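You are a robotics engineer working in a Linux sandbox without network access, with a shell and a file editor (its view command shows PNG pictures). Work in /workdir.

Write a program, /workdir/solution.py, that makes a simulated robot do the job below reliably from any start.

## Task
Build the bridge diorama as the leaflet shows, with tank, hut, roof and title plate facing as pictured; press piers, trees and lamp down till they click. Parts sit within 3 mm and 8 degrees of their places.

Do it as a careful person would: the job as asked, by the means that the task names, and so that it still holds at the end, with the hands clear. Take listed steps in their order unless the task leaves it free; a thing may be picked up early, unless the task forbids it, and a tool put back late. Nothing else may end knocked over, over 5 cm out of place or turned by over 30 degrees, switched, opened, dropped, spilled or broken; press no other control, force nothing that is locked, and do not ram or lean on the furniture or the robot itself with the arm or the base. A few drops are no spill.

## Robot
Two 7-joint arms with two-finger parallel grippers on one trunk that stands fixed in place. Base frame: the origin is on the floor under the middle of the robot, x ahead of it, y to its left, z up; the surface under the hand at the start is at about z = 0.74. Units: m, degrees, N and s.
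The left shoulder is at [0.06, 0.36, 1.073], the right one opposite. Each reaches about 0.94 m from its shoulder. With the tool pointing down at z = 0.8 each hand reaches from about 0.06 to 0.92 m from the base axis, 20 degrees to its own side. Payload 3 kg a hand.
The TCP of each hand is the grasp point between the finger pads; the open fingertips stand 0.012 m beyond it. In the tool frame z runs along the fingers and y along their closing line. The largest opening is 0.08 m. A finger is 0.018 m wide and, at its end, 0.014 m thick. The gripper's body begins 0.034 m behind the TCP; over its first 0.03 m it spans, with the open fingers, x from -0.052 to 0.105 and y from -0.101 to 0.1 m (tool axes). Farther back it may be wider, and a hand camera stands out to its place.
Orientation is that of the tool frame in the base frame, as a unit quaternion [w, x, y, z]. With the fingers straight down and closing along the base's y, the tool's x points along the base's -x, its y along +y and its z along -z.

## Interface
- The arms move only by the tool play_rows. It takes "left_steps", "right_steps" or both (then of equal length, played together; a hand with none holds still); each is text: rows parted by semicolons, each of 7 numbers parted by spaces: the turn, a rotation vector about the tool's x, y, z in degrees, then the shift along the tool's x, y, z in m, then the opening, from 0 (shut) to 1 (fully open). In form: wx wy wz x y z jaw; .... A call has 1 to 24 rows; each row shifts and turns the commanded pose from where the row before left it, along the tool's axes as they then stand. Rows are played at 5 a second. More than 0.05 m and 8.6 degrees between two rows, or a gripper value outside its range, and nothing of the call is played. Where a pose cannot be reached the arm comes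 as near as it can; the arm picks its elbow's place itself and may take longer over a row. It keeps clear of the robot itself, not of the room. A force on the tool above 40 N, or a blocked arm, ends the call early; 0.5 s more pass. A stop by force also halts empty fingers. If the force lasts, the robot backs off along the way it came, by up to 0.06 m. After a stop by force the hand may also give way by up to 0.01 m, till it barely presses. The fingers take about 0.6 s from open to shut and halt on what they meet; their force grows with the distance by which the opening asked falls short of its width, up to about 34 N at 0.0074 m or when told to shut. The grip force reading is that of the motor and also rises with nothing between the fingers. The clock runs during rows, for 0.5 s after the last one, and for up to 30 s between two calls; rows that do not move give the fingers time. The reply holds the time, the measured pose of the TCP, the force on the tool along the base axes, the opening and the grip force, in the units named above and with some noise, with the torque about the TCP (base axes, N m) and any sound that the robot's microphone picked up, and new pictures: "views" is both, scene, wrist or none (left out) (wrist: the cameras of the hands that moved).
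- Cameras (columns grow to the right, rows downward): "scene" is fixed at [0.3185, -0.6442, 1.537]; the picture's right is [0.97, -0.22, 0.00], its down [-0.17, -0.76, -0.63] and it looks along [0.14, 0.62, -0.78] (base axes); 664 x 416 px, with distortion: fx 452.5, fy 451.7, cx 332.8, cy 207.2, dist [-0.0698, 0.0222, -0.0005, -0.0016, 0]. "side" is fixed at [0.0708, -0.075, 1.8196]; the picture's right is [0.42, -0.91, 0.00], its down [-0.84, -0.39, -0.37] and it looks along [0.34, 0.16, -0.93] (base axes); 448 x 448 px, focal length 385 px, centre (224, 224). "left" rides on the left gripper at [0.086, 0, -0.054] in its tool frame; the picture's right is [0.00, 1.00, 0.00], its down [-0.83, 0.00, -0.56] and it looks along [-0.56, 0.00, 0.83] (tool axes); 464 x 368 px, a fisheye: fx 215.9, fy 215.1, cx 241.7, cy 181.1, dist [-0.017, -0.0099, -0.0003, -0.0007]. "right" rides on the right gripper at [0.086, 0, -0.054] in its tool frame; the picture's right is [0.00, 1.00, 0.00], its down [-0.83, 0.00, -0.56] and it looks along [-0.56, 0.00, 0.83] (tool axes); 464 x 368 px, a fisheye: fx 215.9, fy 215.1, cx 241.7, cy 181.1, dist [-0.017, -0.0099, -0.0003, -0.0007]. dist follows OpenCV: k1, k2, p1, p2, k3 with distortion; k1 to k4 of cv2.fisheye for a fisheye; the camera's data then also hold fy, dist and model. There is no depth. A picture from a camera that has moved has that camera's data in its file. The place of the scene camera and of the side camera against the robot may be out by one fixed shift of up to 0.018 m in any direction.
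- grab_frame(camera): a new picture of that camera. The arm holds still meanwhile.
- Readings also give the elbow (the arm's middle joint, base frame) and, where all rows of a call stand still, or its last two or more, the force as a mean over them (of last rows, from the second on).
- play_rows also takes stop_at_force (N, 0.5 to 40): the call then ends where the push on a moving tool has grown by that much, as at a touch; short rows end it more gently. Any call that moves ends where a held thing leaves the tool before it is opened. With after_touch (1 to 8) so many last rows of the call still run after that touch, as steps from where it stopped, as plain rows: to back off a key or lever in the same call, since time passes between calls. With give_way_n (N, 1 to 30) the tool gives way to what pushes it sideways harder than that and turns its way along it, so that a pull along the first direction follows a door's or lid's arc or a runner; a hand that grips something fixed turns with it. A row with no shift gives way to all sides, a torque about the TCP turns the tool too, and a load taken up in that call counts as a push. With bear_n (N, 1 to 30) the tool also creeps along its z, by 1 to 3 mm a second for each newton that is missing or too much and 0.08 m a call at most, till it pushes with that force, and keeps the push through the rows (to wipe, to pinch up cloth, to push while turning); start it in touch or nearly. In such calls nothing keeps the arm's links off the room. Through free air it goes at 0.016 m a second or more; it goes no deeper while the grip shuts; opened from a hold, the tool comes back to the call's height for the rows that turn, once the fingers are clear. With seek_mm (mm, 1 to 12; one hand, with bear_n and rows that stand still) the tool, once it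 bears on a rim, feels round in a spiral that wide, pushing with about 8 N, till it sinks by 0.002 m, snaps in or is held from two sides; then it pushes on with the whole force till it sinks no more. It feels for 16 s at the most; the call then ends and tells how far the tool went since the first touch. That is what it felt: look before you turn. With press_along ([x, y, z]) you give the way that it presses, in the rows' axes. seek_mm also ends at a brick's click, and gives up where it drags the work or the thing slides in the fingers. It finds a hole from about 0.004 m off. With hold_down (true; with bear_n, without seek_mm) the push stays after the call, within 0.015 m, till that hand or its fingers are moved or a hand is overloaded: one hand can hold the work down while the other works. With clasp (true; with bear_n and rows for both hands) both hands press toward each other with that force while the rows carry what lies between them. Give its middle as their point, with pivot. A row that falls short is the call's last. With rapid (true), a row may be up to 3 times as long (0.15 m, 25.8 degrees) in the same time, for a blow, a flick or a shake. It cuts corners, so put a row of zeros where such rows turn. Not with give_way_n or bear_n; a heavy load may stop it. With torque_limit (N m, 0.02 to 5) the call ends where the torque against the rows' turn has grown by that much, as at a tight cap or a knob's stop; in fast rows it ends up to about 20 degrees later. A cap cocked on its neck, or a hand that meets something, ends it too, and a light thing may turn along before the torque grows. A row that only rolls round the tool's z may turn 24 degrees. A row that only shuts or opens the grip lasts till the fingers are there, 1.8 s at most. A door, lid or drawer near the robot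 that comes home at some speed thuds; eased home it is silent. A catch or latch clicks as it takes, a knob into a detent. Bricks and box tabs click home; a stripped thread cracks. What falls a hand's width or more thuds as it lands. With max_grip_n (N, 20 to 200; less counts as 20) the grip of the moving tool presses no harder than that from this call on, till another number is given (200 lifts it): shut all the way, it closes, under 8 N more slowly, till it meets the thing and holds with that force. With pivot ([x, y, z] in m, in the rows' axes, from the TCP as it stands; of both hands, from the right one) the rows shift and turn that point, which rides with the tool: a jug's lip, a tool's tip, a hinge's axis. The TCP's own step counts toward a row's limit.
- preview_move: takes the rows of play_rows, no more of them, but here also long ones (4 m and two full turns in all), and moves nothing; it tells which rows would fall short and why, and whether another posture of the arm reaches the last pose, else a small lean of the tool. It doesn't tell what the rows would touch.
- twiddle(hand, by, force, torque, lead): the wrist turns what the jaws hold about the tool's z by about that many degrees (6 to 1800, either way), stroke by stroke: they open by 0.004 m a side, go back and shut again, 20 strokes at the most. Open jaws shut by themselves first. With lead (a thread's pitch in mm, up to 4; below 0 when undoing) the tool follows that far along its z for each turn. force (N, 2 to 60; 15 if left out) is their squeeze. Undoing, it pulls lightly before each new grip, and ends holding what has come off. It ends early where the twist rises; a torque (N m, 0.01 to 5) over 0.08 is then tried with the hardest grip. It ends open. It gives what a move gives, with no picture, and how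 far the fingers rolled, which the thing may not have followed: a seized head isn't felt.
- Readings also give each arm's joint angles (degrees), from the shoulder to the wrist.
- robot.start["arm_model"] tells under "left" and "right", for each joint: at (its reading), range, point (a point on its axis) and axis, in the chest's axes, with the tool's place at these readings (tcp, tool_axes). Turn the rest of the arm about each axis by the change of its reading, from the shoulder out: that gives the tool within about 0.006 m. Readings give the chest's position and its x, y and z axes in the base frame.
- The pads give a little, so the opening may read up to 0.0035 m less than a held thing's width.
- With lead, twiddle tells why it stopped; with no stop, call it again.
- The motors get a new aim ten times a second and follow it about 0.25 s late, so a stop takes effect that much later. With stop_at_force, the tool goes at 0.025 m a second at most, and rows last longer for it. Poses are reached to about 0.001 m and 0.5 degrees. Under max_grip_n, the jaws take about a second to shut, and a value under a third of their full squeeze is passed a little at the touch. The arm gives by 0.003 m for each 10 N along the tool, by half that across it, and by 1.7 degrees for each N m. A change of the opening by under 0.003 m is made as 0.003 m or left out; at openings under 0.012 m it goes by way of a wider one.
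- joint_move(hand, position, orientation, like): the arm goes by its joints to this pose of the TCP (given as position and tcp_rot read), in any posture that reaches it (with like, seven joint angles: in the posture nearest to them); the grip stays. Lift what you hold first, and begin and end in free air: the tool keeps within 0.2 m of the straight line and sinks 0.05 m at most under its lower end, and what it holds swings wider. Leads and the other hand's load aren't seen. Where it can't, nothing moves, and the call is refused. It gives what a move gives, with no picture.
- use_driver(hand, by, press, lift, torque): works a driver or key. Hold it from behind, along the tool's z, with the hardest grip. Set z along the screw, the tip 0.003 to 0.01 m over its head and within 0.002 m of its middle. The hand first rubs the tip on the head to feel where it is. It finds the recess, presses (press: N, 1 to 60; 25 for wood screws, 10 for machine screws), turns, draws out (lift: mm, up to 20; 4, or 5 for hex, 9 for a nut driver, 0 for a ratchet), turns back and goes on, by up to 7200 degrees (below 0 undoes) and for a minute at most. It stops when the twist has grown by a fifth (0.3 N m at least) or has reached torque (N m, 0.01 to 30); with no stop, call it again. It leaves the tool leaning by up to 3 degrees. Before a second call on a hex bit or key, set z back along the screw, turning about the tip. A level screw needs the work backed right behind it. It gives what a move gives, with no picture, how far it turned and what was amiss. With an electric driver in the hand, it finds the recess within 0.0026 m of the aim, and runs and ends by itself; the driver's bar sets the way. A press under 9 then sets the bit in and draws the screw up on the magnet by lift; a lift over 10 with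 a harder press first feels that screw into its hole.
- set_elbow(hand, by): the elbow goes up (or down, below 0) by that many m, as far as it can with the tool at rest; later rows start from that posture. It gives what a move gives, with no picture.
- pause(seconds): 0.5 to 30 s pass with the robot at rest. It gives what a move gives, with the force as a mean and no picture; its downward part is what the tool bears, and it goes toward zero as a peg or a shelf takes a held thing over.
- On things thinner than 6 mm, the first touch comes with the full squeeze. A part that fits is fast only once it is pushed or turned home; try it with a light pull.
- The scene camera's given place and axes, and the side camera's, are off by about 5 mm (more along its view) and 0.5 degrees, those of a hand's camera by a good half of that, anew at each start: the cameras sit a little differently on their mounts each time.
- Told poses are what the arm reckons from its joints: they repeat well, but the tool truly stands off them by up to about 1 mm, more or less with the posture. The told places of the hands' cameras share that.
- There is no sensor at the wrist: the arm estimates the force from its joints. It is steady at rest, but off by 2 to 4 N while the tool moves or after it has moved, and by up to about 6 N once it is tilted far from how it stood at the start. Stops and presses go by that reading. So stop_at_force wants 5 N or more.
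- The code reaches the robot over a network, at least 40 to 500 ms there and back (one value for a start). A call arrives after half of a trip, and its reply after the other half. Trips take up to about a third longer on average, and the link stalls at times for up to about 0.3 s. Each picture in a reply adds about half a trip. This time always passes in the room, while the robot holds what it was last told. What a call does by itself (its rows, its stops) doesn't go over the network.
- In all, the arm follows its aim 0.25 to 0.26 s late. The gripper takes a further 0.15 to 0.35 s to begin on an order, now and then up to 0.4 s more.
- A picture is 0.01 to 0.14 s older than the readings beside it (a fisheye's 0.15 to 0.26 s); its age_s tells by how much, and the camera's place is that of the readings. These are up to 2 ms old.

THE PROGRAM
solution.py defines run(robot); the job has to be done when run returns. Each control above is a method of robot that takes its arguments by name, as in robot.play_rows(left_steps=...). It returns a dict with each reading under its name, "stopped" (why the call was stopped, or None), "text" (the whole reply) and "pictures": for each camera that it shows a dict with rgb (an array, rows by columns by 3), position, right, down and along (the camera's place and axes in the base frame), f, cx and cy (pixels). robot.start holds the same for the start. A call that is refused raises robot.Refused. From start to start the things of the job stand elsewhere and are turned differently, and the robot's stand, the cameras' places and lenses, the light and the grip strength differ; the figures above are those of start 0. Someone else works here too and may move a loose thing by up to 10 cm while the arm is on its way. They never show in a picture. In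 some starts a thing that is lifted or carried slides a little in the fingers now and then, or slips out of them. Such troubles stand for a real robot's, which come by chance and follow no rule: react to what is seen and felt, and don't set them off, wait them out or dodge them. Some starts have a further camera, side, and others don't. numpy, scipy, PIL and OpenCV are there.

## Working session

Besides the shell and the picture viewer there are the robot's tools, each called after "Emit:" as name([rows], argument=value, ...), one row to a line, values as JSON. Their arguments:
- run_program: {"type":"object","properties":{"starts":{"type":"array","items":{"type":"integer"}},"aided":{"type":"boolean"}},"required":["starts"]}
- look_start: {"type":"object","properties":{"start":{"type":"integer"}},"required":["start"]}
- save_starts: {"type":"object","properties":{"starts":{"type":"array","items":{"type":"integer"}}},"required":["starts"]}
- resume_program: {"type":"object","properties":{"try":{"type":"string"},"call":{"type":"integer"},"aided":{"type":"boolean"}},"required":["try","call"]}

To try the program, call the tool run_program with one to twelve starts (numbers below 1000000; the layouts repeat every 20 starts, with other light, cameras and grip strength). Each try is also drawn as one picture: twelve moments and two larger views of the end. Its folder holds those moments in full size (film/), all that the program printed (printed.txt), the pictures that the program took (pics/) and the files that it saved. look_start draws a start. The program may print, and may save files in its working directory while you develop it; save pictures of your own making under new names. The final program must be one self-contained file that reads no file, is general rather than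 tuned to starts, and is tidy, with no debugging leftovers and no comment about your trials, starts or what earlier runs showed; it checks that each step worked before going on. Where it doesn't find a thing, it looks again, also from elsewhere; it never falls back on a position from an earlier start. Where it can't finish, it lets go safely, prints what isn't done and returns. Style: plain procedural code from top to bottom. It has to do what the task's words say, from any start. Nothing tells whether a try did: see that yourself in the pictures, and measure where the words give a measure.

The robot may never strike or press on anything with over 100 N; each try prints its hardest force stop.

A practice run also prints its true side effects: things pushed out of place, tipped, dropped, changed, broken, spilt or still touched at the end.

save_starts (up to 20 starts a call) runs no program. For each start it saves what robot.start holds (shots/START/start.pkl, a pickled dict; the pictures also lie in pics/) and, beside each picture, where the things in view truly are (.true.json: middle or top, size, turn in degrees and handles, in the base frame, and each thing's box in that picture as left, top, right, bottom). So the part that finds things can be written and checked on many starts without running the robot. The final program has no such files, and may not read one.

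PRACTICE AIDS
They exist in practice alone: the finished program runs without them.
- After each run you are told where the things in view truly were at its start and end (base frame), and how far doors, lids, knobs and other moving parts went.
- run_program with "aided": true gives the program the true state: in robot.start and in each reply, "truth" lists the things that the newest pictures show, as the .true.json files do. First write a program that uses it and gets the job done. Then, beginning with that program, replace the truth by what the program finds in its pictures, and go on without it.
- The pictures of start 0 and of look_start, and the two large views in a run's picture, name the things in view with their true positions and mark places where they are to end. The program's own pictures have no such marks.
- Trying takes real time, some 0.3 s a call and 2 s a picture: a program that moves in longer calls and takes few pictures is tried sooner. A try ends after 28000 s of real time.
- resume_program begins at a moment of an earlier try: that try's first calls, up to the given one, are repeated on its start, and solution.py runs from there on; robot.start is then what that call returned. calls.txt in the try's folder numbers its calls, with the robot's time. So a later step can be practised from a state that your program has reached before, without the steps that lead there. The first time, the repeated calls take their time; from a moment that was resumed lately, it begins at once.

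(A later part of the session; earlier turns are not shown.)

View /workdir/tmp/ends34.png

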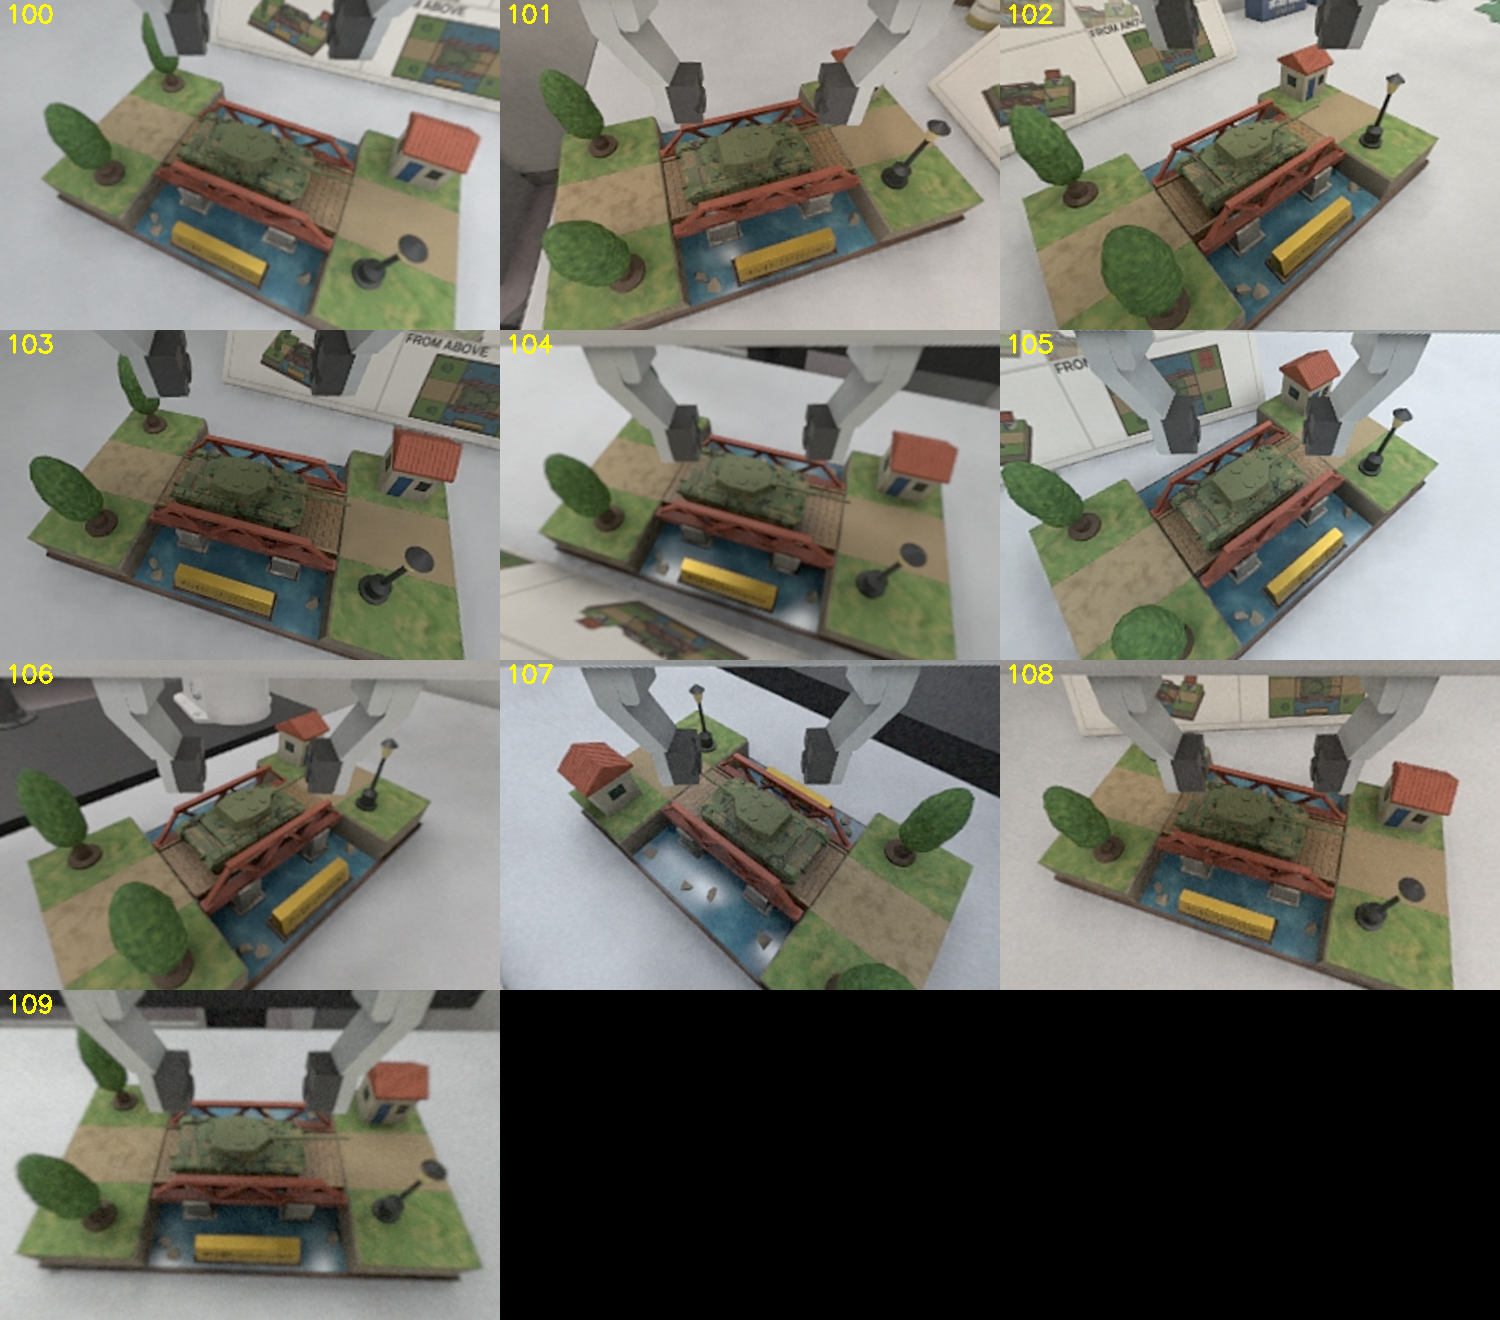

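Emit:
run_program(starts=[110,111,112,113,114,115,116,117,118,119])

```text
start 110: the program ran to its end; ended at 933 s after 569 calls; force stops 0; side effects: none; picture: runs/035_start110/film.png
truly, at the start (base frame, m): diorama base middle [0.411, 0.05, 0.765], turned -90.0 degrees; bridge truss middle [0.498, 0.319, 0.757], turned -81.0 degrees; bridge truss middle [0.557, 0.403, 0.757], turned -107.0 degrees; bridge deck middle [0.379, 0.314, 0.745], turned -176.0 degrees; guard hut middle [0.242, 0.054, 0.757], turned 50.0 degrees; hut roof middle [0.366, -0.198, 0.751], turned -80.0 degrees; title plate middle [0.261, -0.02, 0.749], turned 169.0 degrees; forest green model middle [0.32, -0.381, 0.757], turned -75.0 degrees; bridge pier middle [0.245, 0.196, 0.75], turned -153.0 degrees; model tree middle [0.481, -0.157, 0.753], turned -58.0 degrees; bridge pier middle [0.272, 0.412, 0.75], turned -178.0 degrees; model tree middle [0.605, -0.229, 0.753], turned 2.0 degrees; model street lamp middle [0.455, -0.37, 0.748], turned -10.0 degrees; diorama leaflet middle [0.72, 0.056, 0.873], turned -86.0 degrees; yellow flock jar middle [0.786, 0.37, 0.776], turned -74.0 degrees; blue retail carton middle [0.806, -0.353, 0.815], turned -92.0 degrees
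truly, at the end (base frame, m): diorama base middle [0.411, 0.05, 0.765], turned -90.0 degrees; bridge truss middle [0.447, 0.05, 0.791], turned -90.0 degrees; bridge truss middle [0.375, 0.05, 0.791], turned 90.0 degrees; bridge deck middle [0.411, 0.05, 0.78], turned 90.0 degrees; guard hut middle [0.468, -0.07, 0.799], turned -90.0 degrees; hut roof middle [0.468, -0.07, 0.82], turned -90.0 degrees; title plate middle [0.339, 0.05, 0.763], turned -90.0 degrees; forest green model middle [0.412, 0.043, 0.798], turned -90.0 degrees; bridge pier middle [0.411, 0.09, 0.767], turned 90.0 degrees; model tree middle [0.355, 0.158, 0.822], turned -136.0 degrees; bridge pier middle [0.411, 0.01, 0.767], turned -90.0 degrees; model tree middle [0.469, 0.172, 0.822], turned -30.0 degrees; model street lamp middle [0.365, -0.052, 0.816], turned 29.0 degrees
truly, parts that move: green gift box lid flap turns from 90 (shut) to 0 (open) degrees: 0 at the start, 0 to 0 on the way, 0 at the end; green gift box left lid wing turns from 90 (shut) to 0 (open) degrees: 0 at the start, 0 to 0 on the way, 0 at the end; green gift box lid turns from 90 (shut) to 0 (open) degrees: 0 at the start, 0 to 0 on the way, 0 at the end
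Setback: the tank has slipped out of the fingers.
Setback: the hut has slipped out of the fingers.
The diorama is built.

start 111: the program ran to its end; ended at 1006 s after 600 calls; force stops 0; side effects: none; picture: runs/035_start111/film.png
truly, at the start (base frame, m): diorama base middle [0.45, 0.227, 0.765], turned 109.0 degrees; bridge truss middle [0.484, 0.539, 0.757], turned -111.0 degrees; bridge truss middle [0.548, 0.517, 0.757], turned -95.0 degrees; bridge deck middle [0.396, 0.51, 0.745], turned -93.0 degrees; guard hut middle [0.255, 0.134, 0.757], turned 17.0 degrees; hut roof middle [0.49, -0.163, 0.751], turned -32.0 degrees; title plate middle [0.261, 0.046, 0.749], turned 26.0 degrees; forest green model middle [0.285, -0.143, 0.757], turned -31.0 degrees; bridge pier middle [0.253, 0.395, 0.75], turned 29.0 degrees; model tree middle [0.58, -0.266, 0.753], turned -90.0 degrees; bridge pier middle [0.322, 0.553, 0.75], turned -162.0 degrees; model tree middle [0.524, -0.258, 0.753], turned -97.0 degrees; model street lamp middle [0.35, -0.272, 0.748], turned -149.0 degrees; diorama leaflet middle [0.719, 0.244, 0.873], turned -88.0 degrees; blue retail carton middle [0.806, -0.203, 0.815], turned -92.0 degrees; blue retail carton middle [0.806, -0.2, 0.765], turned -88.0 degrees
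truly, at the end (base frame, m): diorama base middle [0.45, 0.227, 0.765], turned 109.0 degrees; bridge truss middle [0.416, 0.216, 0.791], turned 109.0 degrees; bridge truss middle [0.484, 0.239, 0.791], turned -71.0 degrees; bridge deck middle [0.45, 0.227, 0.78], turned -71.0 degrees; guard hut middle [0.357, 0.323, 0.799], turned 109.0 degrees; hut roof middle [0.357, 0.323, 0.82], turned 109.0 degrees; title plate middle [0.518, 0.25, 0.763], turned 109.0 degrees; forest green model middle [0.447, 0.234, 0.798], turned 109.0 degrees; bridge pier middle [0.462, 0.19, 0.767], turned 109.0 degrees; model tree middle [0.434, 0.093, 0.822], turned 19.0 degrees; bridge pier middle [0.437, 0.265, 0.767], turned -71.0 degrees; model tree middle [0.537, 0.143, 0.822], turned 18.0 degrees; model street lamp middle [0.46, 0.339, 0.816], turned -107.0 degrees
truly, parts that move: green gift box lid flap turns from 90 (shut) to 0 (open) degrees: 0 at the start, 0 to 0 on the way, 0 at the end; green gift box lid turns from 90 (shut) to 0 (open) degrees: 0 at the start, 0 to 0 on the way, 0 at the end; green gift box right lid wing turns from 90 (shut) to 0 (open) degrees: 0 at the start, 0 to 0 on the way, 0 at the end; green gift box left lid wing turns from 90 (shut) to 0 (open) degrees: 0 at the start, 0 to 0 on the way, 0 at the end
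Setback: the pier is not where it was.
Setback: the pier has slipped out of the fingers.
Setback: the truss has slipped out of the fingers.
The diorama is built.

start 112: the program ran to its end; ended at 873 s after 535 calls; force stops 0; side effects: none; picture: runs/035_start112/film.png
truly, at the start (base frame, m): diorama base middle [0.502, 0.133, 0.765], turned 91.0 degrees; bridge truss middle [0.686, 0.384, 0.757], turned -105.0 degrees; bridge truss middle [0.586, 0.468, 0.757], turned -80.0 degrees; bridge deck middle [0.428, 0.441, 0.745], turned 98.0 degrees; guard hut middle [0.582, -0.23, 0.757], turned 126.0 degrees; hut roof middle [0.4, -0.325, 0.751], turned 103.0 degrees; title plate middle [0.39, -0.246, 0.749], turned -160.0 degrees; forest green model middle [0.788, -0.304, 0.757], turned -116.0 degrees; bridge pier middle [0.351, 0.162, 0.75], turned 16.0 degrees; model tree middle [0.656, -0.374, 0.753], turned -58.0 degrees; bridge pier middle [0.346, 0.276, 0.75], turned -25.0 degrees; model tree middle [0.537, -0.113, 0.753], turned -44.0 degrees; model street lamp middle [0.581, -0.354, 0.748], turned 119.0 degrees; diorama leaflet middle [0.798, 0.034, 0.873], turned -104.0 degrees
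truly, at the end (base frame, m): diorama base middle [0.502, 0.134, 0.765], turned 92.0 degrees; bridge truss middle [0.466, 0.133, 0.791], turned -89.0 degrees; bridge truss middle [0.538, 0.135, 0.791], turned 91.0 degrees; bridge deck middle [0.502, 0.134, 0.78], turned 91.0 degrees; guard hut middle [0.442, 0.252, 0.799], turned 92.0 degrees; hut roof middle [0.442, 0.252, 0.82], turned 92.0 degrees; title plate middle [0.574, 0.136, 0.763], turned 91.0 degrees; forest green model middle [0.502, 0.142, 0.798], turned 92.0 degrees; bridge pier middle [0.503, 0.094, 0.767], turned 92.0 degrees; model tree middle [0.447, 0.01, 0.822], turned -59.0 degrees; bridge pier middle [0.501, 0.174, 0.767], turned 92.0 degrees; model tree middle [0.561, 0.027, 0.822], turned -15.0 degrees; model street lamp middle [0.545, 0.237, 0.816], turned 34.0 degrees
truly, parts that move: green gift box lid flap turns from 90 (shut) to 0 (open) degrees: 0 at the start, 0 to 0 on the way, 0 at the end; green gift box lid turns from 90 (shut) to 0 (open) degrees: 0 at the start, 0 to 0 on the way, 0 at the end; green gift box right lid wing turns from 90 (shut) to 0 (open) degrees: 0 at the start, 0 to 0 on the way, 0 at the end; green gift box left lid wing turns from 90 (shut) to 0 (open) degrees: 0 at the start, 0 to 0 on the way, 0 at the end
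The diorama is built.

start 113: the program ran to its end; ended at 1447 s after 957 calls; force stops 7, the hardest at 146 N; side effects: none; picture: runs/035_start113/film.png
truly, at the start (base frame, m): diorama base middle [0.448, 0.222, 0.765], turned -107.0 degrees; bridge truss middle [0.48, 0.522, 0.757], turned -93.0 degrees; bridge truss middle [0.526, 0.503, 0.757], turned -104.0 degrees; bridge deck middle [0.407, 0.523, 0.745], turned -94.0 degrees; guard hut middle [0.238, 0.186, 0.757], turned -180.0 degrees; hut roof middle [0.36, -0.072, 0.751], turned -41.0 degrees; title plate middle [0.393, -0.168, 0.749], turned 167.0 degrees; forest green model middle [0.446, -0.313, 0.757], turned 145.0 degrees; bridge pier middle [0.257, 0.348, 0.75], turned -43.0 degrees; model tree middle [0.242, -0.117, 0.753], turned -116.0 degrees; bridge pier middle [0.305, 0.465, 0.75], turned -23.0 degrees; model tree middle [0.657, -0.12, 0.753], turned -159.0 degrees; model street lamp middle [0.488, -0.048, 0.748], turned -100.0 degrees; blue retail carton middle [0.806, -0.203, 0.815], turned -92.0 degrees; diorama leaflet middle [0.72, 0.247, 0.873], turned -89.0 degrees; blue retail carton middle [0.806, -0.2, 0.765], turned -88.0 degrees
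truly, at the end (base frame, m): diorama base middle [0.447, 0.222, 0.765], turned -107.0 degrees; bridge truss middle [0.413, 0.232, 0.791], turned 73.0 degrees; bridge truss middle [0.482, 0.212, 0.791], turned 73.0 degrees; bridge deck middle [0.447, 0.223, 0.78], turned 73.0 degrees; guard hut middle [0.468, 0.091, 0.799], turned -107.0 degrees; hut roof middle [0.468, 0.091, 0.82], turned 73.0 degrees; title plate middle [0.378, 0.243, 0.763], turned -106.0 degrees; forest green model middle [0.445, 0.216, 0.798], turned -106.0 degrees; bridge pier middle [0.459, 0.26, 0.767], turned 73.0 degrees; model tree middle [0.424, 0.342, 0.822], turned -137.0 degrees; bridge pier middle [0.436, 0.184, 0.767], turned -107.0 degrees; model tree middle [0.195, 0.042, 0.059], turned -4.0 degrees; model street lamp middle [0.374, 0.138, 0.816], turned 11.0 degrees
truly, parts that move: green gift box lid flap turns from 90 (shut) to 0 (open) degrees: 0 at the start, 0 to 0 on the way, 0 at the end; green gift box lid turns from 90 (shut) to 0 (open) degrees: 0 at the start, 0 to 0 on the way, 0 at the end; green gift box right lid wing turns from 90 (shut) to 0 (open) degrees: 0 at the start, 0 to 0 on the way, 0 at the end; green gift box left lid wing turns from 90 (shut) to 0 (open) degrees: 0 at the start, 0 to 0 on the way, 0 at the end; green gift box right back ear turns from 90 (shut) to 0 (open) degrees: 0 at the start, 0 to 0 on the way, 0 at the end; green gift box right side turns from 90 (shut) to 0 (open) degrees: 0 at the start, 0 to 0 on the way, 0 at the end
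Setback: the tank has slipped out of the fingers.
Setback: the tree has slipped out of the fingers.
Setback: a tree is not to be seen.
Setback: a tree is not to be seen.
Setback: a tree is not to be seen.
Setback: the right arm was stopped on its way.
Setback: the right arm was stopped on its way.
Setback: the right arm was stopped on its way.
Setback: the right arm was stopped on its way.
Setback: the right arm was stopped on its way.
Setback: the right arm was stopped on its way.
Not done: tree

start 114: the program ran to its end; ended at 868 s after 549 calls; force stops 0; side effects: none; picture: runs/035_start114/film.png
truly, at the start (base frame, m): diorama base middle [0.486, 0.006, 0.765], turned -89.0 degrees; bridge truss middle [0.53, 0.339, 0.757], turned -102.0 degrees; bridge truss middle [0.606, 0.328, 0.757], turned -80.0 degrees; bridge deck middle [0.445, 0.322, 0.745], turned -77.0 degrees; guard hut middle [0.321, 0.023, 0.757], turned -179.0 degrees; hut roof middle [0.484, -0.234, 0.751], turned 125.0 degrees; title plate middle [0.329, -0.196, 0.749], turned 120.0 degrees; forest green model middle [0.363, -0.468, 0.757], turned -22.0 degrees; bridge pier middle [0.343, 0.421, 0.75], turned 144.0 degrees; model tree middle [0.632, -0.425, 0.753], turned -91.0 degrees; bridge pier middle [0.323, 0.207, 0.75], turned -80.0 degrees; model tree middle [0.32, -0.299, 0.753], turned 4.0 degrees; model street lamp middle [0.489, -0.319, 0.748], turned 121.0 degrees; diorama leaflet middle [0.781, 0.046, 0.873], turned -80.0 degrees
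truly, at the end (base frame, m): diorama base middle [0.486, 0.005, 0.765], turned -89.0 degrees; bridge truss middle [0.45, 0.004, 0.791], turned 92.0 degrees; bridge truss middle [0.522, 0.006, 0.791], turned 91.0 degrees; bridge deck middle [0.487, 0.005, 0.78], turned -89.0 degrees; guard hut middle [0.547, -0.113, 0.799], turned -89.0 degrees; hut roof middle [0.547, -0.113, 0.82], turned 91.0 degrees; title plate middle [0.414, 0.003, 0.763], turned -88.0 degrees; forest green model middle [0.487, -0.002, 0.798], turned -89.0 degrees; bridge pier middle [0.487, -0.035, 0.767], turned 91.0 degrees; model tree middle [0.541, 0.129, 0.822], turned 106.0 degrees; bridge pier middle [0.485, 0.045, 0.767], turned -89.0 degrees; model tree middle [0.428, 0.112, 0.822], turned 104.0 degrees; model street lamp middle [0.443, -0.098, 0.816], turned -30.0 degrees
truly, parts that move: green gift box lid flap turns from 90 (shut) to 0 (open) degrees: 0 at the start, 0 to 0 on the way, 0 at the end; green gift box lid turns from 90 (shut) to 0 (open) degrees: 0 at the start, 0 to 0 on the way, 0 at the end; green gift box right lid wing turns from 90 (shut) to 0 (open) degrees: 0 at the start, 0 to 0 on the way, 0 at the end
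Setback: the fingers did not close on the pier.
The diorama is built.

start 115: the program ran to its end; ended at 820 s after 505 calls; force stops 0; side effects: none; picture: runs/035_start115/film.png
truly, at the start (base frame, m): diorama base middle [0.466, 0.08, 0.765], turned -97.0 degrees; bridge truss middle [0.644, 0.365, 0.757], turned -82.0 degrees; bridge truss middle [0.731, 0.393, 0.757], turned -96.0 degrees; bridge deck middle [0.553, 0.374, 0.745], turned -71.0 degrees; guard hut middle [0.834, -0.387, 0.757], turned 179.0 degrees; hut roof middle [0.634, -0.037, 0.751], turned -170.0 degrees; title plate middle [0.524, -0.133, 0.749], turned 13.0 degrees; forest green model middle [0.486, -0.281, 0.757], turned -113.0 degrees; bridge pier middle [0.433, 0.379, 0.75], turned 83.0 degrees; model tree middle [0.664, -0.254, 0.753], turned 54.0 degrees; bridge pier middle [0.661, 0.229, 0.75], turned 94.0 degrees; model tree middle [0.625, -0.122, 0.753], turned 91.0 degrees; model street lamp middle [0.756, -0.372, 0.748], turned -86.0 degrees; diorama leaflet middle [0.868, 0.022, 0.873], turned -101.0 degrees
truly, at the end (base frame, m): diorama base middle [0.465, 0.081, 0.765], turned -97.0 degrees; bridge truss middle [0.501, 0.076, 0.791], turned -97.0 degrees; bridge truss middle [0.429, 0.085, 0.791], turned -97.0 degrees; bridge deck middle [0.465, 0.081, 0.78], turned -97.0 degrees; guard hut middle [0.507, -0.045, 0.799], turned -97.0 degrees; hut roof middle [0.507, -0.045, 0.82], turned -97.0 degrees; title plate middle [0.394, 0.09, 0.763], turned -97.0 degrees; forest green model middle [0.464, 0.074, 0.798], turned -97.0 degrees; bridge pier middle [0.46, 0.041, 0.767], turned -97.0 degrees; model tree middle [0.537, 0.195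, 0.822], turned 52.0 degrees; bridge pier middle [0.47, 0.12, 0.767], turned -97.0 degrees; model tree middle [0.423, 0.195, 0.822], turned 53.0 degrees; model street lamp middle [0.407, -0.015, 0.816], turned -22.0 degrees
truly, parts that move: green gift box lid flap turns from 90 (shut) to 0 (open) degrees: 0 at the start, 0 to 0 on the way, 0 at the end
The diorama is built.

start 116: the program ran to its end; ended at 598 s after 365 calls; force stops 0; side effects: none; picture: runs/035_start116/film.png
truly, at the start (base frame, m): diorama base middle [0.411, 0.1, 0.765], turned -90.0 degrees; bridge truss middle [0.583, 0.314, 0.757], turned -84.0 degrees; bridge truss middle [0.508, 0.445, 0.757], turned -110.0 degrees; bridge deck middle [0.384, 0.406, 0.745], turned 100.0 degrees; guard hut middle [0.573, -0.407, 0.757], turned -47.0 degrees; hut roof middle [0.504, -0.261, 0.751], turned -114.0 degrees; title plate middle [0.235, -0.261, 0.749], turned 114.0 degrees; forest green model middle [0.252, 0.05, 0.757], turned 81.0 degrees; bridge pier middle [0.258, 0.267, 0.75], turned 64.0 degrees; model tree middle [0.552, 0.051, 0.753], turned -128.0 degrees; bridge pier middle [0.277, 0.397, 0.75], turned -130.0 degrees; model tree middle [0.395, -0.312, 0.753], turned 146.0 degrees; model street lamp middle [0.47, -0.191, 0.748], turned -31.0 degrees; blue retail carton middle [0.806, -0.303, 0.815], turned -92.0 degrees; diorama leaflet middle [0.724, 0.098, 0.873], turned -90.0 degrees; blue retail carton middle [0.806, -0.3, 0.765], turned -88.0 degrees
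truly, at the end (base frame, m): diorama base middle [0.473, 0.017, 0.765], turned -107.0 degrees; bridge truss middle [0.583, 0.314, 0.757], turned -84.0 degrees; bridge truss middle [0.508, 0.445, 0.757], turned -110.0 degrees; bridge deck middle [0.474, 0.016, 0.78], turned 73.0 degrees; guard hut middle [0.573, -0.407, 0.757], turned -47.0 degrees; hut roof middle [0.504, -0.261, 0.751], turned -114.0 degrees; title plate middle [0.235, -0.261, 0.749], turned 114.0 degrees; forest green model middle [0.359, 0.033, 0.763], turned -104.0 degrees; bridge pier middle [0.485, 0.055, 0.767], turned -107.0 degrees; model tree middle [0.606, 0.033, 0.754], turned 2.0 degrees; bridge pier middle [0.462, -0.021, 0.767], turned -107.0 degrees; model tree middle [0.395, -0.312, 0.753], turned 146.0 degrees; model street lamp middle [0.47, -0.191, 0.748], turned -31.0 degrees
truly, parts that move: green gift box lid flap turns from 90 (shut) to 0 (open) degrees: 0 at the start, 0 to 0 on the way, 0 at the end
Setback: the base has been moved.
Setback: no hand can bring the tank to its place.
Setback: no hand can move the tree aside.
Setback: no hand can move the tree aside.
Setback: no hand can move the tree aside.
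Setback: no hand can move the tree aside.
Setback: no hand can move the tree aside.
Setback: no hand can move the tree aside.
Setback: no hand can move the tree aside.
Setback: no hand can move the tree aside.
Not done: tank, truss, truss, plate, hut, roof, lamp, tree, tree

start 117: the program ran to its end; ended at 1399 s after 779 calls; force stops 0; side effects: none; picture: runs/035_start117/film.png
truly, at the start (base frame, m): diorama base middle [0.446, 0.19, 0.765], turned -85.0 degrees; bridge truss middle [0.546, 0.532, 0.757], turned -96.0 degrees; bridge truss middle [0.613, 0.451, 0.757], turned -89.0 degrees; bridge deck middle [0.471, 0.51, 0.745], turned 76.0 degrees; guard hut middle [0.396, -0.071, 0.757], turned -101.0 degrees; hut roof middle [0.29, -0.033, 0.751], turned -28.0 degrees; title plate middle [0.476, -0.276, 0.749], turned -109.0 degrees; forest green model middle [0.673, -0.213, 0.757], turned 2.0 degrees; bridge pier middle [0.357, 0.482, 0.75], turned -31.0 degrees; model tree middle [0.627, 0.034, 0.753], turned -79.0 degrees; bridge pier middle [0.286, 0.273, 0.75], turned -19.0 degrees; model tree middle [0.503, -0.118, 0.753], turned 140.0 degrees; model street lamp middle [0.291, 0.128, 0.748], turned -158.0 degrees; diorama leaflet middle [0.783, 0.22, 0.873], turned -85.0 degrees
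truly, at the end (base frame, m): diorama base middle [0.446, 0.19, 0.765], turned -85.0 degrees; bridge truss middle [0.41, 0.187, 0.791], turned 95.0 degrees; bridge truss middle [0.481, 0.194, 0.791], turned 95.0 degrees; bridge deck middle [0.446, 0.19, 0.78], turned -85.0 degrees; guard hut middle [0.513, 0.076, 0.799], turned -85.0 degrees; hut roof middle [0.514, 0.075, 0.82], turned 95.0 degrees; title plate middle [0.374, 0.183, 0.763], turned -85.0 degrees; forest green model middle [0.447, 0.183, 0.798], turned -85.0 degrees; bridge pier middle [0.449, 0.15, 0.767], turned -85.0 degrees; model tree middle [0.38, 0.292, 0.822], turned 19.0 degrees; bridge pier middle [0.442, 0.23, 0.767], turned 95.0 degrees; model tree middle [0.492, 0.317, 0.822], turned 35.0 degrees; model street lamp middle [0.409, 0.084, 0.816], turned -44.0 degrees
truly, parts that move: green gift box lid flap turns from 90 (shut) to 0 (open) degrees: 0 at the start, 0 to 0 on the way, 0 at the end; green gift box lid turns from 90 (shut) to 0 (open) degrees: 0 at the start, 0 to 0 on the way, 0 at the end; green gift box left lid wing turns from 90 (shut) to 0 (open) degrees: 0 at the start, 0 to 0 on the way, 0 at the end; green gift box right lid wing turns from 90 (shut) to 0 (open) degrees: 0 at the start, 0 to 0 on the way, 0 at the end
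Setback: the pier has slipped out of the fingers.
Setback: the truss has slipped out of the fingers.
Setback: the truss has slipped out of the fingers.
The diorama is built.

start 118: the program ran to its end; ended at 851 s after 492 calls; force stops 0; side effects: none; picture: runs/035_start118/film.png
truly, at the start (base frame, m): diorama base middle [0.563, 0.103, 0.765], turned -86.0 degrees; bridge truss middle [0.584, 0.382, 0.757], turned -97.0 degrees; bridge truss middle [0.629, 0.409, 0.757], turned -91.0 degrees; bridge deck middle [0.401, 0.461, 0.745], turned -154.0 degrees; guard hut middle [0.474, -0.134, 0.757], turned -11.0 degrees; hut roof middle [0.406, 0.022, 0.751], turned -70.0 degrees; title plate middle [0.324, -0.312, 0.749], turned 92.0 degrees; forest green model middle [0.431, -0.235, 0.757], turned 180.0 degrees; bridge pier middle [0.38, 0.308, 0.75], turned -114.0 degrees; model tree middle [0.393, -0.146, 0.753], turned -95.0 degrees; bridge pier middle [0.37, 0.144, 0.75], turned -46.0 degrees; model tree middle [0.525, -0.335, 0.753], turned -95.0 degrees; model street lamp middle [0.606, -0.175, 0.748], turned -67.0 degrees; diorama leaflet middle [0.795, 0.143, 0.873], turned -91.0 degrees; blue retail carton middle [0.906, -0.303, 0.815], turned -92.0 degrees; yellow flock jar middle [0.886, 0.42, 0.776], turned -74.0 degrees
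truly, at the end (base frame, m): diorama base middle [0.563, 0.102, 0.765], turned -86.0 degrees; bridge truss middle [0.599, 0.105, 0.791], turned 94.0 degrees; bridge truss middle [0.527, 0.1, 0.791], turned 94.0 degrees; bridge deck middle [0.563, 0.103, 0.78], turned -86.0 degrees; guard hut middle [0.628, -0.014, 0.799], turned -86.0 degrees; hut roof middle [0.628, -0.014, 0.82], turned -86.0 degrees; title plate middle [0.491, 0.097, 0.763], turned -86.0 degrees; forest green model middle [0.564, 0.095, 0.798], turned -86.0 degrees; bridge pier middle [0.565, 0.062, 0.767], turned 94.0 degrees; model tree middle [0.5, 0.207, 0.822], turned 94.0 degrees; bridge pier middle [0.56, 0.142, 0.767], turned -86.0 degrees; model tree middle [0.613, 0.228, 0.822], turned -86.0 degrees; model street lamp middle [0.523, -0.002, 0.816], turned -55.0 degrees
truly, parts that move: green gift box lid flap turns from 90 (shut) to 0 (open) degrees: 0 at the start, 0 to 0 on the way, 0 at the end; green gift box left lid wing turns from 90 (shut) to 0 (open) degrees: 0 at the start, 0 to 0 on the way, 0 at the end
The diorama is built.

start 119: the program ran to its end; ended at 1001 s after 633 calls; force stops 0; side effects: none; picture: runs/035_start119/film.png
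truly, at the start (base frame, m): diorama base middle [0.645, 0.088, 0.765], turned -91.0 degrees; bridge truss middle [0.69, 0.395, 0.757], turned -94.0 degrees; bridge truss middle [0.743, 0.412, 0.757], turned -100.0 degrees; bridge deck middle [0.556, 0.341, 0.745], turned 165.0 degrees; guard hut middle [0.505, 0.048, 0.757], turned 22.0 degrees; hut roof middle [0.863, -0.35, 0.751], turned 178.0 degrees; title plate middle [0.447, 0.129, 0.749], turned 53.0 degrees; forest green model middle [0.507, -0.368, 0.757], turned -146.0 degrees; bridge pier middle [0.553, 0.511, 0.75], turned -145.0 degrees; model tree middle [0.447, -0.086, 0.753], turned -116.0 degrees; bridge pier middle [0.462, 0.224, 0.75], turned -136.0 degrees; model tree middle [0.683, -0.151, 0.753], turned -132.0 degrees; model street lamp middle [0.649, -0.393, 0.748], turned 29.0 degrees; diorama leaflet middle [0.89, 0.051, 0.873], turned -98.0 degrees
truly, at the end (base frame, m): diorama base middle [0.645, 0.087, 0.765], turned -91.0 degrees; bridge truss middle [0.681, 0.087, 0.791], turned 89.0 degrees; bridge truss middle [0.609, 0.088, 0.791], turned -91.0 degrees; bridge deck middle [0.645, 0.087, 0.78], turned 89.0 degrees; guard hut middle [0.7, -0.033, 0.799], turned -91.0 degrees; hut roof middle [0.7, -0.033, 0.82], turned 90.0 degrees; title plate middle [0.573, 0.089, 0.763], turned -91.0 degrees; forest green model middle [0.646, 0.08, 0.798], turned -91.0 degrees; bridge pier middle [0.645, 0.047, 0.767], turned 89.0 degrees; model tree middle [0.59, 0.196, 0.822], turned 138.0 degrees; bridge pier middle [0.646, 0.127, 0.767], turned 89.0 degrees; model tree middle [0.705, 0.209, 0.822], turned 106.0 degrees; model street lamp middle [0.598, -0.014, 0.816], turned 57.0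 degrees
truly, parts that move: green gift box lid flap turns from 90 (shut) to 0 (open) degrees: 0 at the start, 0 to 0 on the way, 0 at the end; green gift box left lid wing turns from 90 (shut) to 0 (open) degrees: 0 at the start, 0 to 0 on the way, 0 at the end; green gift box lid turns from 90 (shut) to 0 (open) degrees: 0 at the start, 0 to 0 on the way, 0 at the end; green gift box right lid wing turns from 90 (shut) to 0 (open) degrees: 0 at the start, 0 to 0 on the way, 0 at the end
Setback: the pier has slipped out of the fingers.
Setback: the pier has slipped out of the fingers.
Setback: the pier has slipped out of the fingers.
The diorama is built.
```

View /workdir/runs/035_start113/film.png

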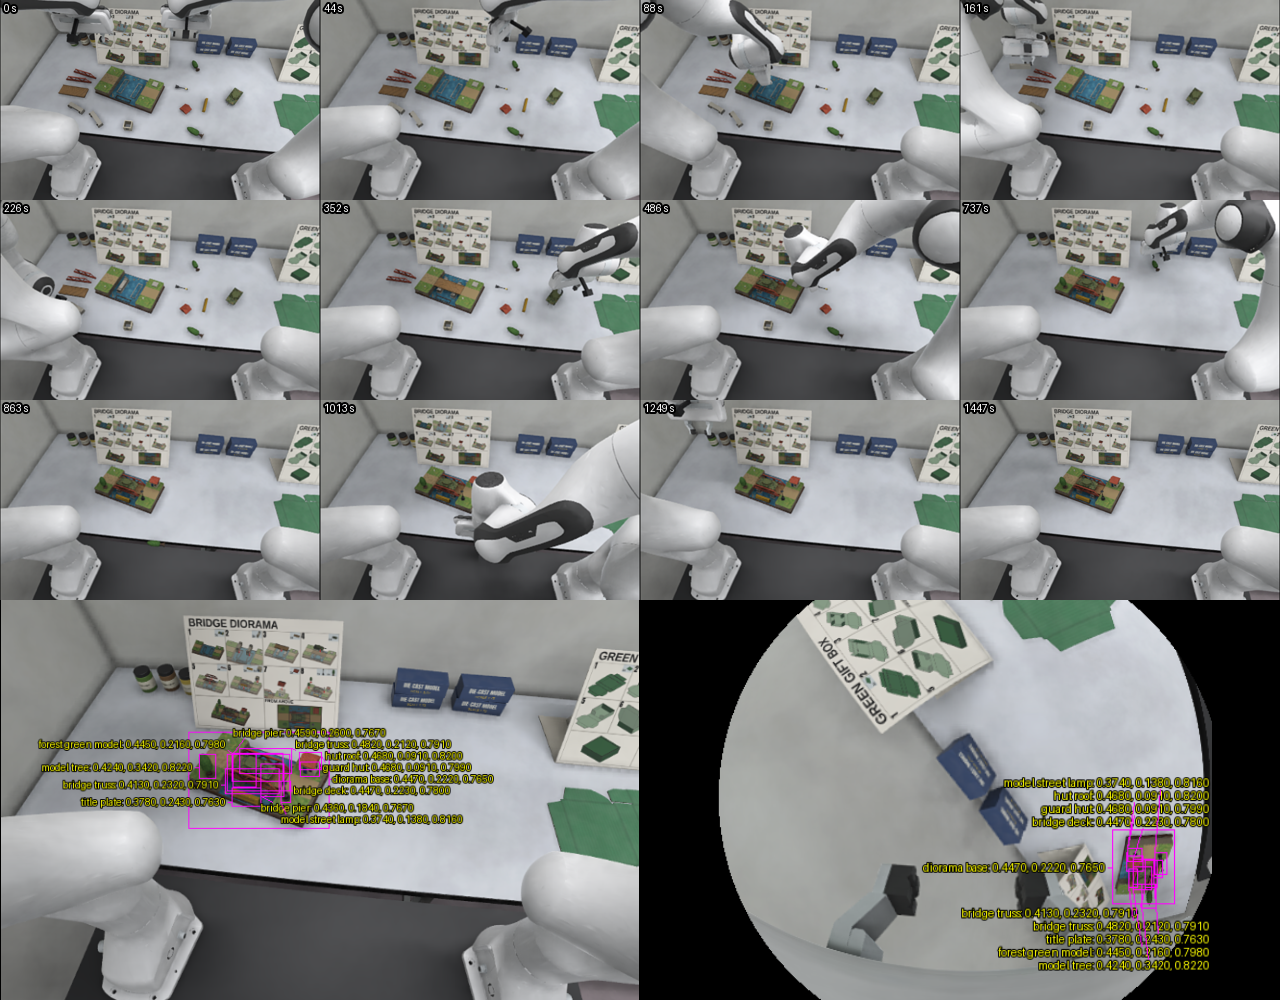

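View /workdir/runs/035_start116/film.png

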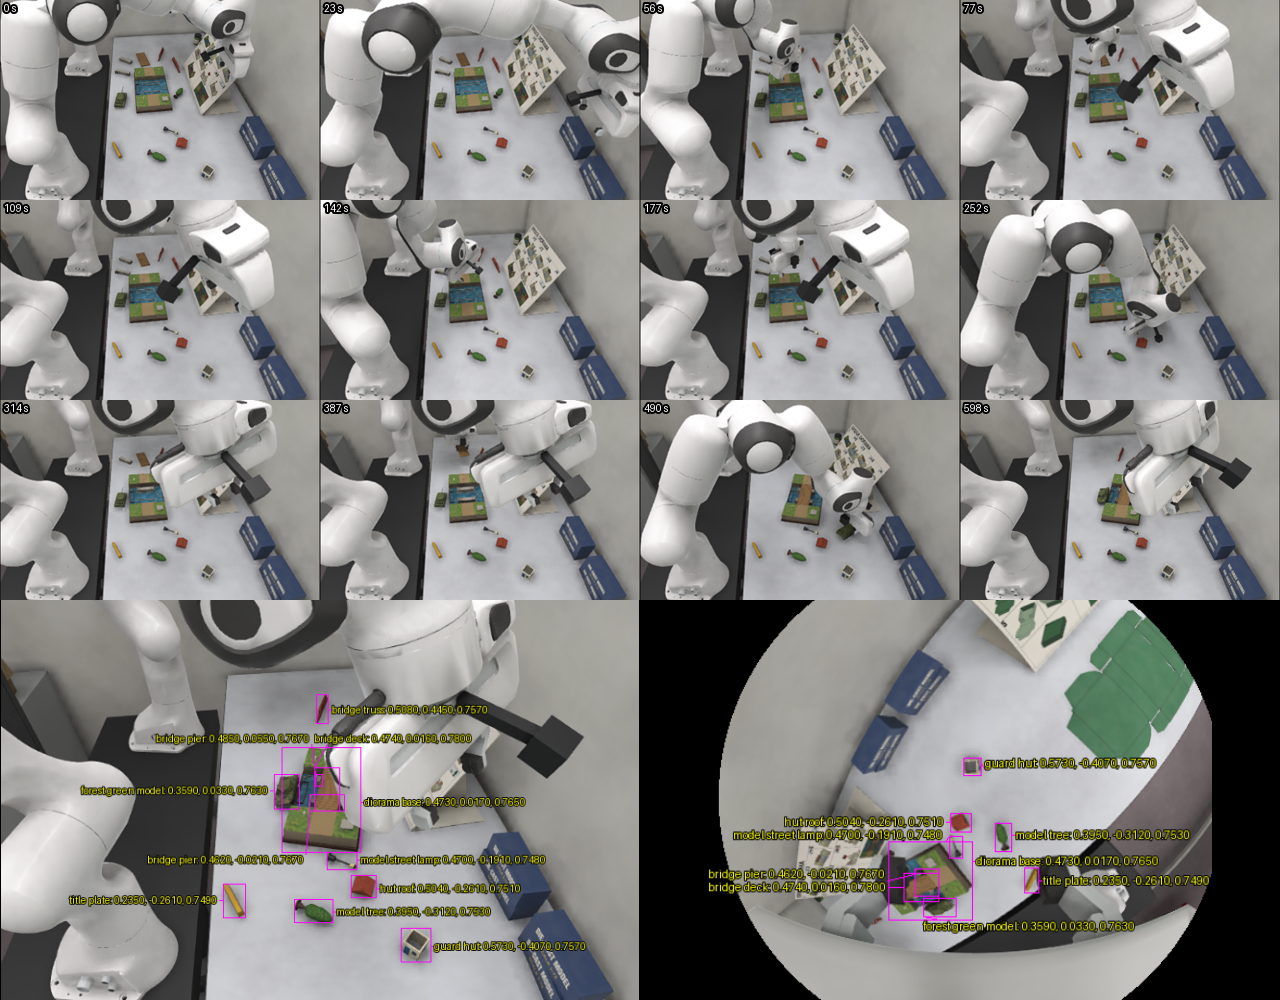

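```bash
cd /workdir
tail -130 runs/035_start113/calls.txt | awk '{printf "%s %s %s | ", $1,$2,substr($4,1,5)}'; echo; ls runs/035_start113/pics | grep png | sort -n | tail -50 | tr '\n' ' '; cat dev/mkres.sh; cat dev/resume.py
```

```text
825 1257.6 play_ | 826 1257.7 grab_ | 827 1259.9 joint | 828 1262.3 joint | 829 1264.8 joint | 830 1265.6 play_ | 831 1265.7 grab_ | 832 1268.0 joint | 833 1268.8 play_ | 834 1268.9 grab_ | 835 1271.2 joint | 836 1272.8 play_ | 837 1272.9 grab_ | 838 1275.1 joint | 839 1275.9 play_ | 840 1276.0 grab_ | 841 1278.4 joint | 842 1281.2 joint | 843 1282.0 play_ | 844 1282.2 grab_ | 845 1283.7 joint | 846 1284.5 play_ | 847 1284.7 grab_ | 848 1286.8 joint | 849 1288.5 joint | 850 1289.4 play_ | 851 1289.5 grab_ | 852 1295.2 joint | 853 1297.5 joint | 854 1298.3 play_ | 855 1298.4 grab_ | 856 1299.7 joint | 857 1302.0 joint | 858 1302.8 play_ | 859 1303.0 grab_ | 860 1308.8 joint | 861 1312.2 joint | 862 1313.8 play_ | 863 1313.9 grab_ | 864 1316.9 joint | 865 1319.3 joint | 866 1321.7 joint | 867 1324.0 joint | 868 1324.9 play_ | 869 1325.0 grab_ | 870 1329.6 joint | 871 1331.6 joint | 872 1332.8 joint | 873 1334.0 joint | 874 1335.4 joint | 875 1336.7 joint | 876 1339.4 joint | 877 1341.5 play_ | 878 1341.6 grab_ | 879 1343.7 joint | 880 1344.5 play_ | 881 1344.6 grab_ | 882 1347.1 joint | 883 1349.4 joint | 884 1350.2 play_ | 885 1350.4 grab_ | 886 1353.2 joint | 887 1354.0 play_ | 888 1354.2 grab_ | 889 1357.4 joint | 890 1358.8 joint | 891 1359.6 play_ | 892 1359.8 grab_ | 893 1362.4 joint | 894 1363.2 play_ | 895 1363.4 grab_ | 896 1365.5 joint | 897 1366.3 play_ | 898 1366.4 grab_ | 899 1368.9 joint | 900 1369.8 play_ | 901 1369.9 grab_ | 902 1375.6 joint | 903 1378.0 joint | 904 1378.8 play_ | 905 1379.2 grab_ | 906 1382.0 joint | 907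 1383.5 play_ | 908 1383.6 grab_ | 909 1385.3 joint | 910 1386.1 play_ | 911 1386.3 grab_ | 912 1388.5 joint | 913 1389.3 play_ | 914 1389.4 grab_ | 915 1391.6 joint | 916 1394.0 joint | 917 1396.4 joint | 918 1397.2 play_ | 919 1397.3 grab_ | 920 1399.4 joint | 921 1400.2 play_ | 922 1400.3 grab_ | 923 1402.6 joint | 924 1404.2 play_ | 925 1404.3 grab_ | 926 1406.5 joint | 927 1407.3 play_ | 928 1407.4 grab_ | 929 1409.9 joint | 930 1412.6 joint | 931 1413.4 play_ | 932 1413.5 grab_ | 933 1415.7 joint | 934 1417.3 play_ | 935 1417.5 grab_ | 936 1420.0 joint | 937 1420.8 play_ | 938 1420.9 grab_ | 939 1426.1 joint | 940 1427.6 joint | 941 1428.4 play_ | 942 1428.5 grab_ | 943 1430.8 joint | 944 1431.7 play_ | 945 1431.8 grab_ | 946 1436.7 joint | 947 1438.7 joint | 948 1439.6 play_ | 949 1439.7 grab_ | 950 1442.0 joint | 951 1442.8 play_ | 952 1443.0 grab_ | 953 1444.3 joint | 954 1447.2 joint | 
832_left.png 839_right.png 842_right.png 846_left.png 849_left.png 852_left.png 856_left.png 859_left.png 862_left.png 865_left.png 868_left.png 872_left.png 878_left.png 881_left.png 884_left.png 887_left.png 892_right.png 895_right.png 898_right.png 901_right.png 905_left.png 908_left.png 912_left.png 916_left.png 920_left.png 924_left.png 931_right.png 940_right.png 943_right.png 947_right.png 950_right.png 954_right.png 957_right.png 960_right.png 963_right.png 967_left.png 970_left.png 973_left.png 977_left.png 982_right.png 985_right.png 988_right.png 991_right.png 995_left.png 998_left.png 1001_left.png 1005_left.png 1008_left.png 1012_right.png 1015_right.png #!/bin/bash
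# mkres.sh run call : build solution.py for resume_program
cd /workdir; python3 - "$1" "$2" <<'PY'
import sys,glob,pickle,base64,zlib
run,call=sys.argv[1],int(sys.argv[2]); d=pickle.load(open(f'runs/{run}/dbg.pkl','rb'))
e=next(e for e in d['log'] if e['call']>call); d['log']=[dict(call=e['call'],things=e['things'])]; d['final']=None
d['pics']={h:{k:v for k,v in p.items() if k!='rgb'} for h,p in d['pics'].items()}
s=''.join(open(f).read() for f in sorted(glob.glob('src/*.py'))+['dev/debug.py'])
r=open('dev/resume.py').read().replace("_pk.load(open(f'/workdir/runs/{RESUME_RUN}/dbg.pkl', 'rb'))","_pk.loads(__import__('zlib').decompress(__import__('base64').b64decode(_STATE)))")
open('solution.py','w').write(s+f"\nRESUME_CALL={call}\n_STATE={base64.b64encode(zlib.compress(pickle.dumps(d)))!r}\n"+r)
PY

# practice harness: go on from a logged moment of an earlier try
def _run(robot):
    d = _pk.load(open(f'/workdir/runs/{RESUME_RUN}/dbg.pkl', 'rb')); now = robot.start
    set_up(Record(start=dict(d['start'], pictures=d['pics']))); world.robot = robot; take_reading(now)
    for h in HANDS:
        a = arms[h]; a.mount, a.white, a.aim = d['arms'][h]['mount'], d['arms'][h]['white'], tool_pose(h)
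        a.jaw = min(1, gap(h) / 80); a.parked = np.abs(a.q - PARKED)[:6].max() < 0.15
    for k, v in d['world'].items(): setattr(world, k, v)
    e = next(e for e in d['log'] if e['call'] > RESUME_CALL)
    world.things = [Record(**t) for t in e['things']]; world.base, world.leaflet = world.things[:2]
    for t in world.things:
        if t.hand: arms[t.hand].load = t; arms[t.hand].jaw = 0
    fitted = [next((t for t in world.things if t.kind == k and t.seat is not None and np.abs(t.seat[:3, 3] / MM - p).max() < 1), None) for k, *p in STEPS]
    build(fitted); clear_hands(); print('fitted', [bool(f) for f in fitted])
```

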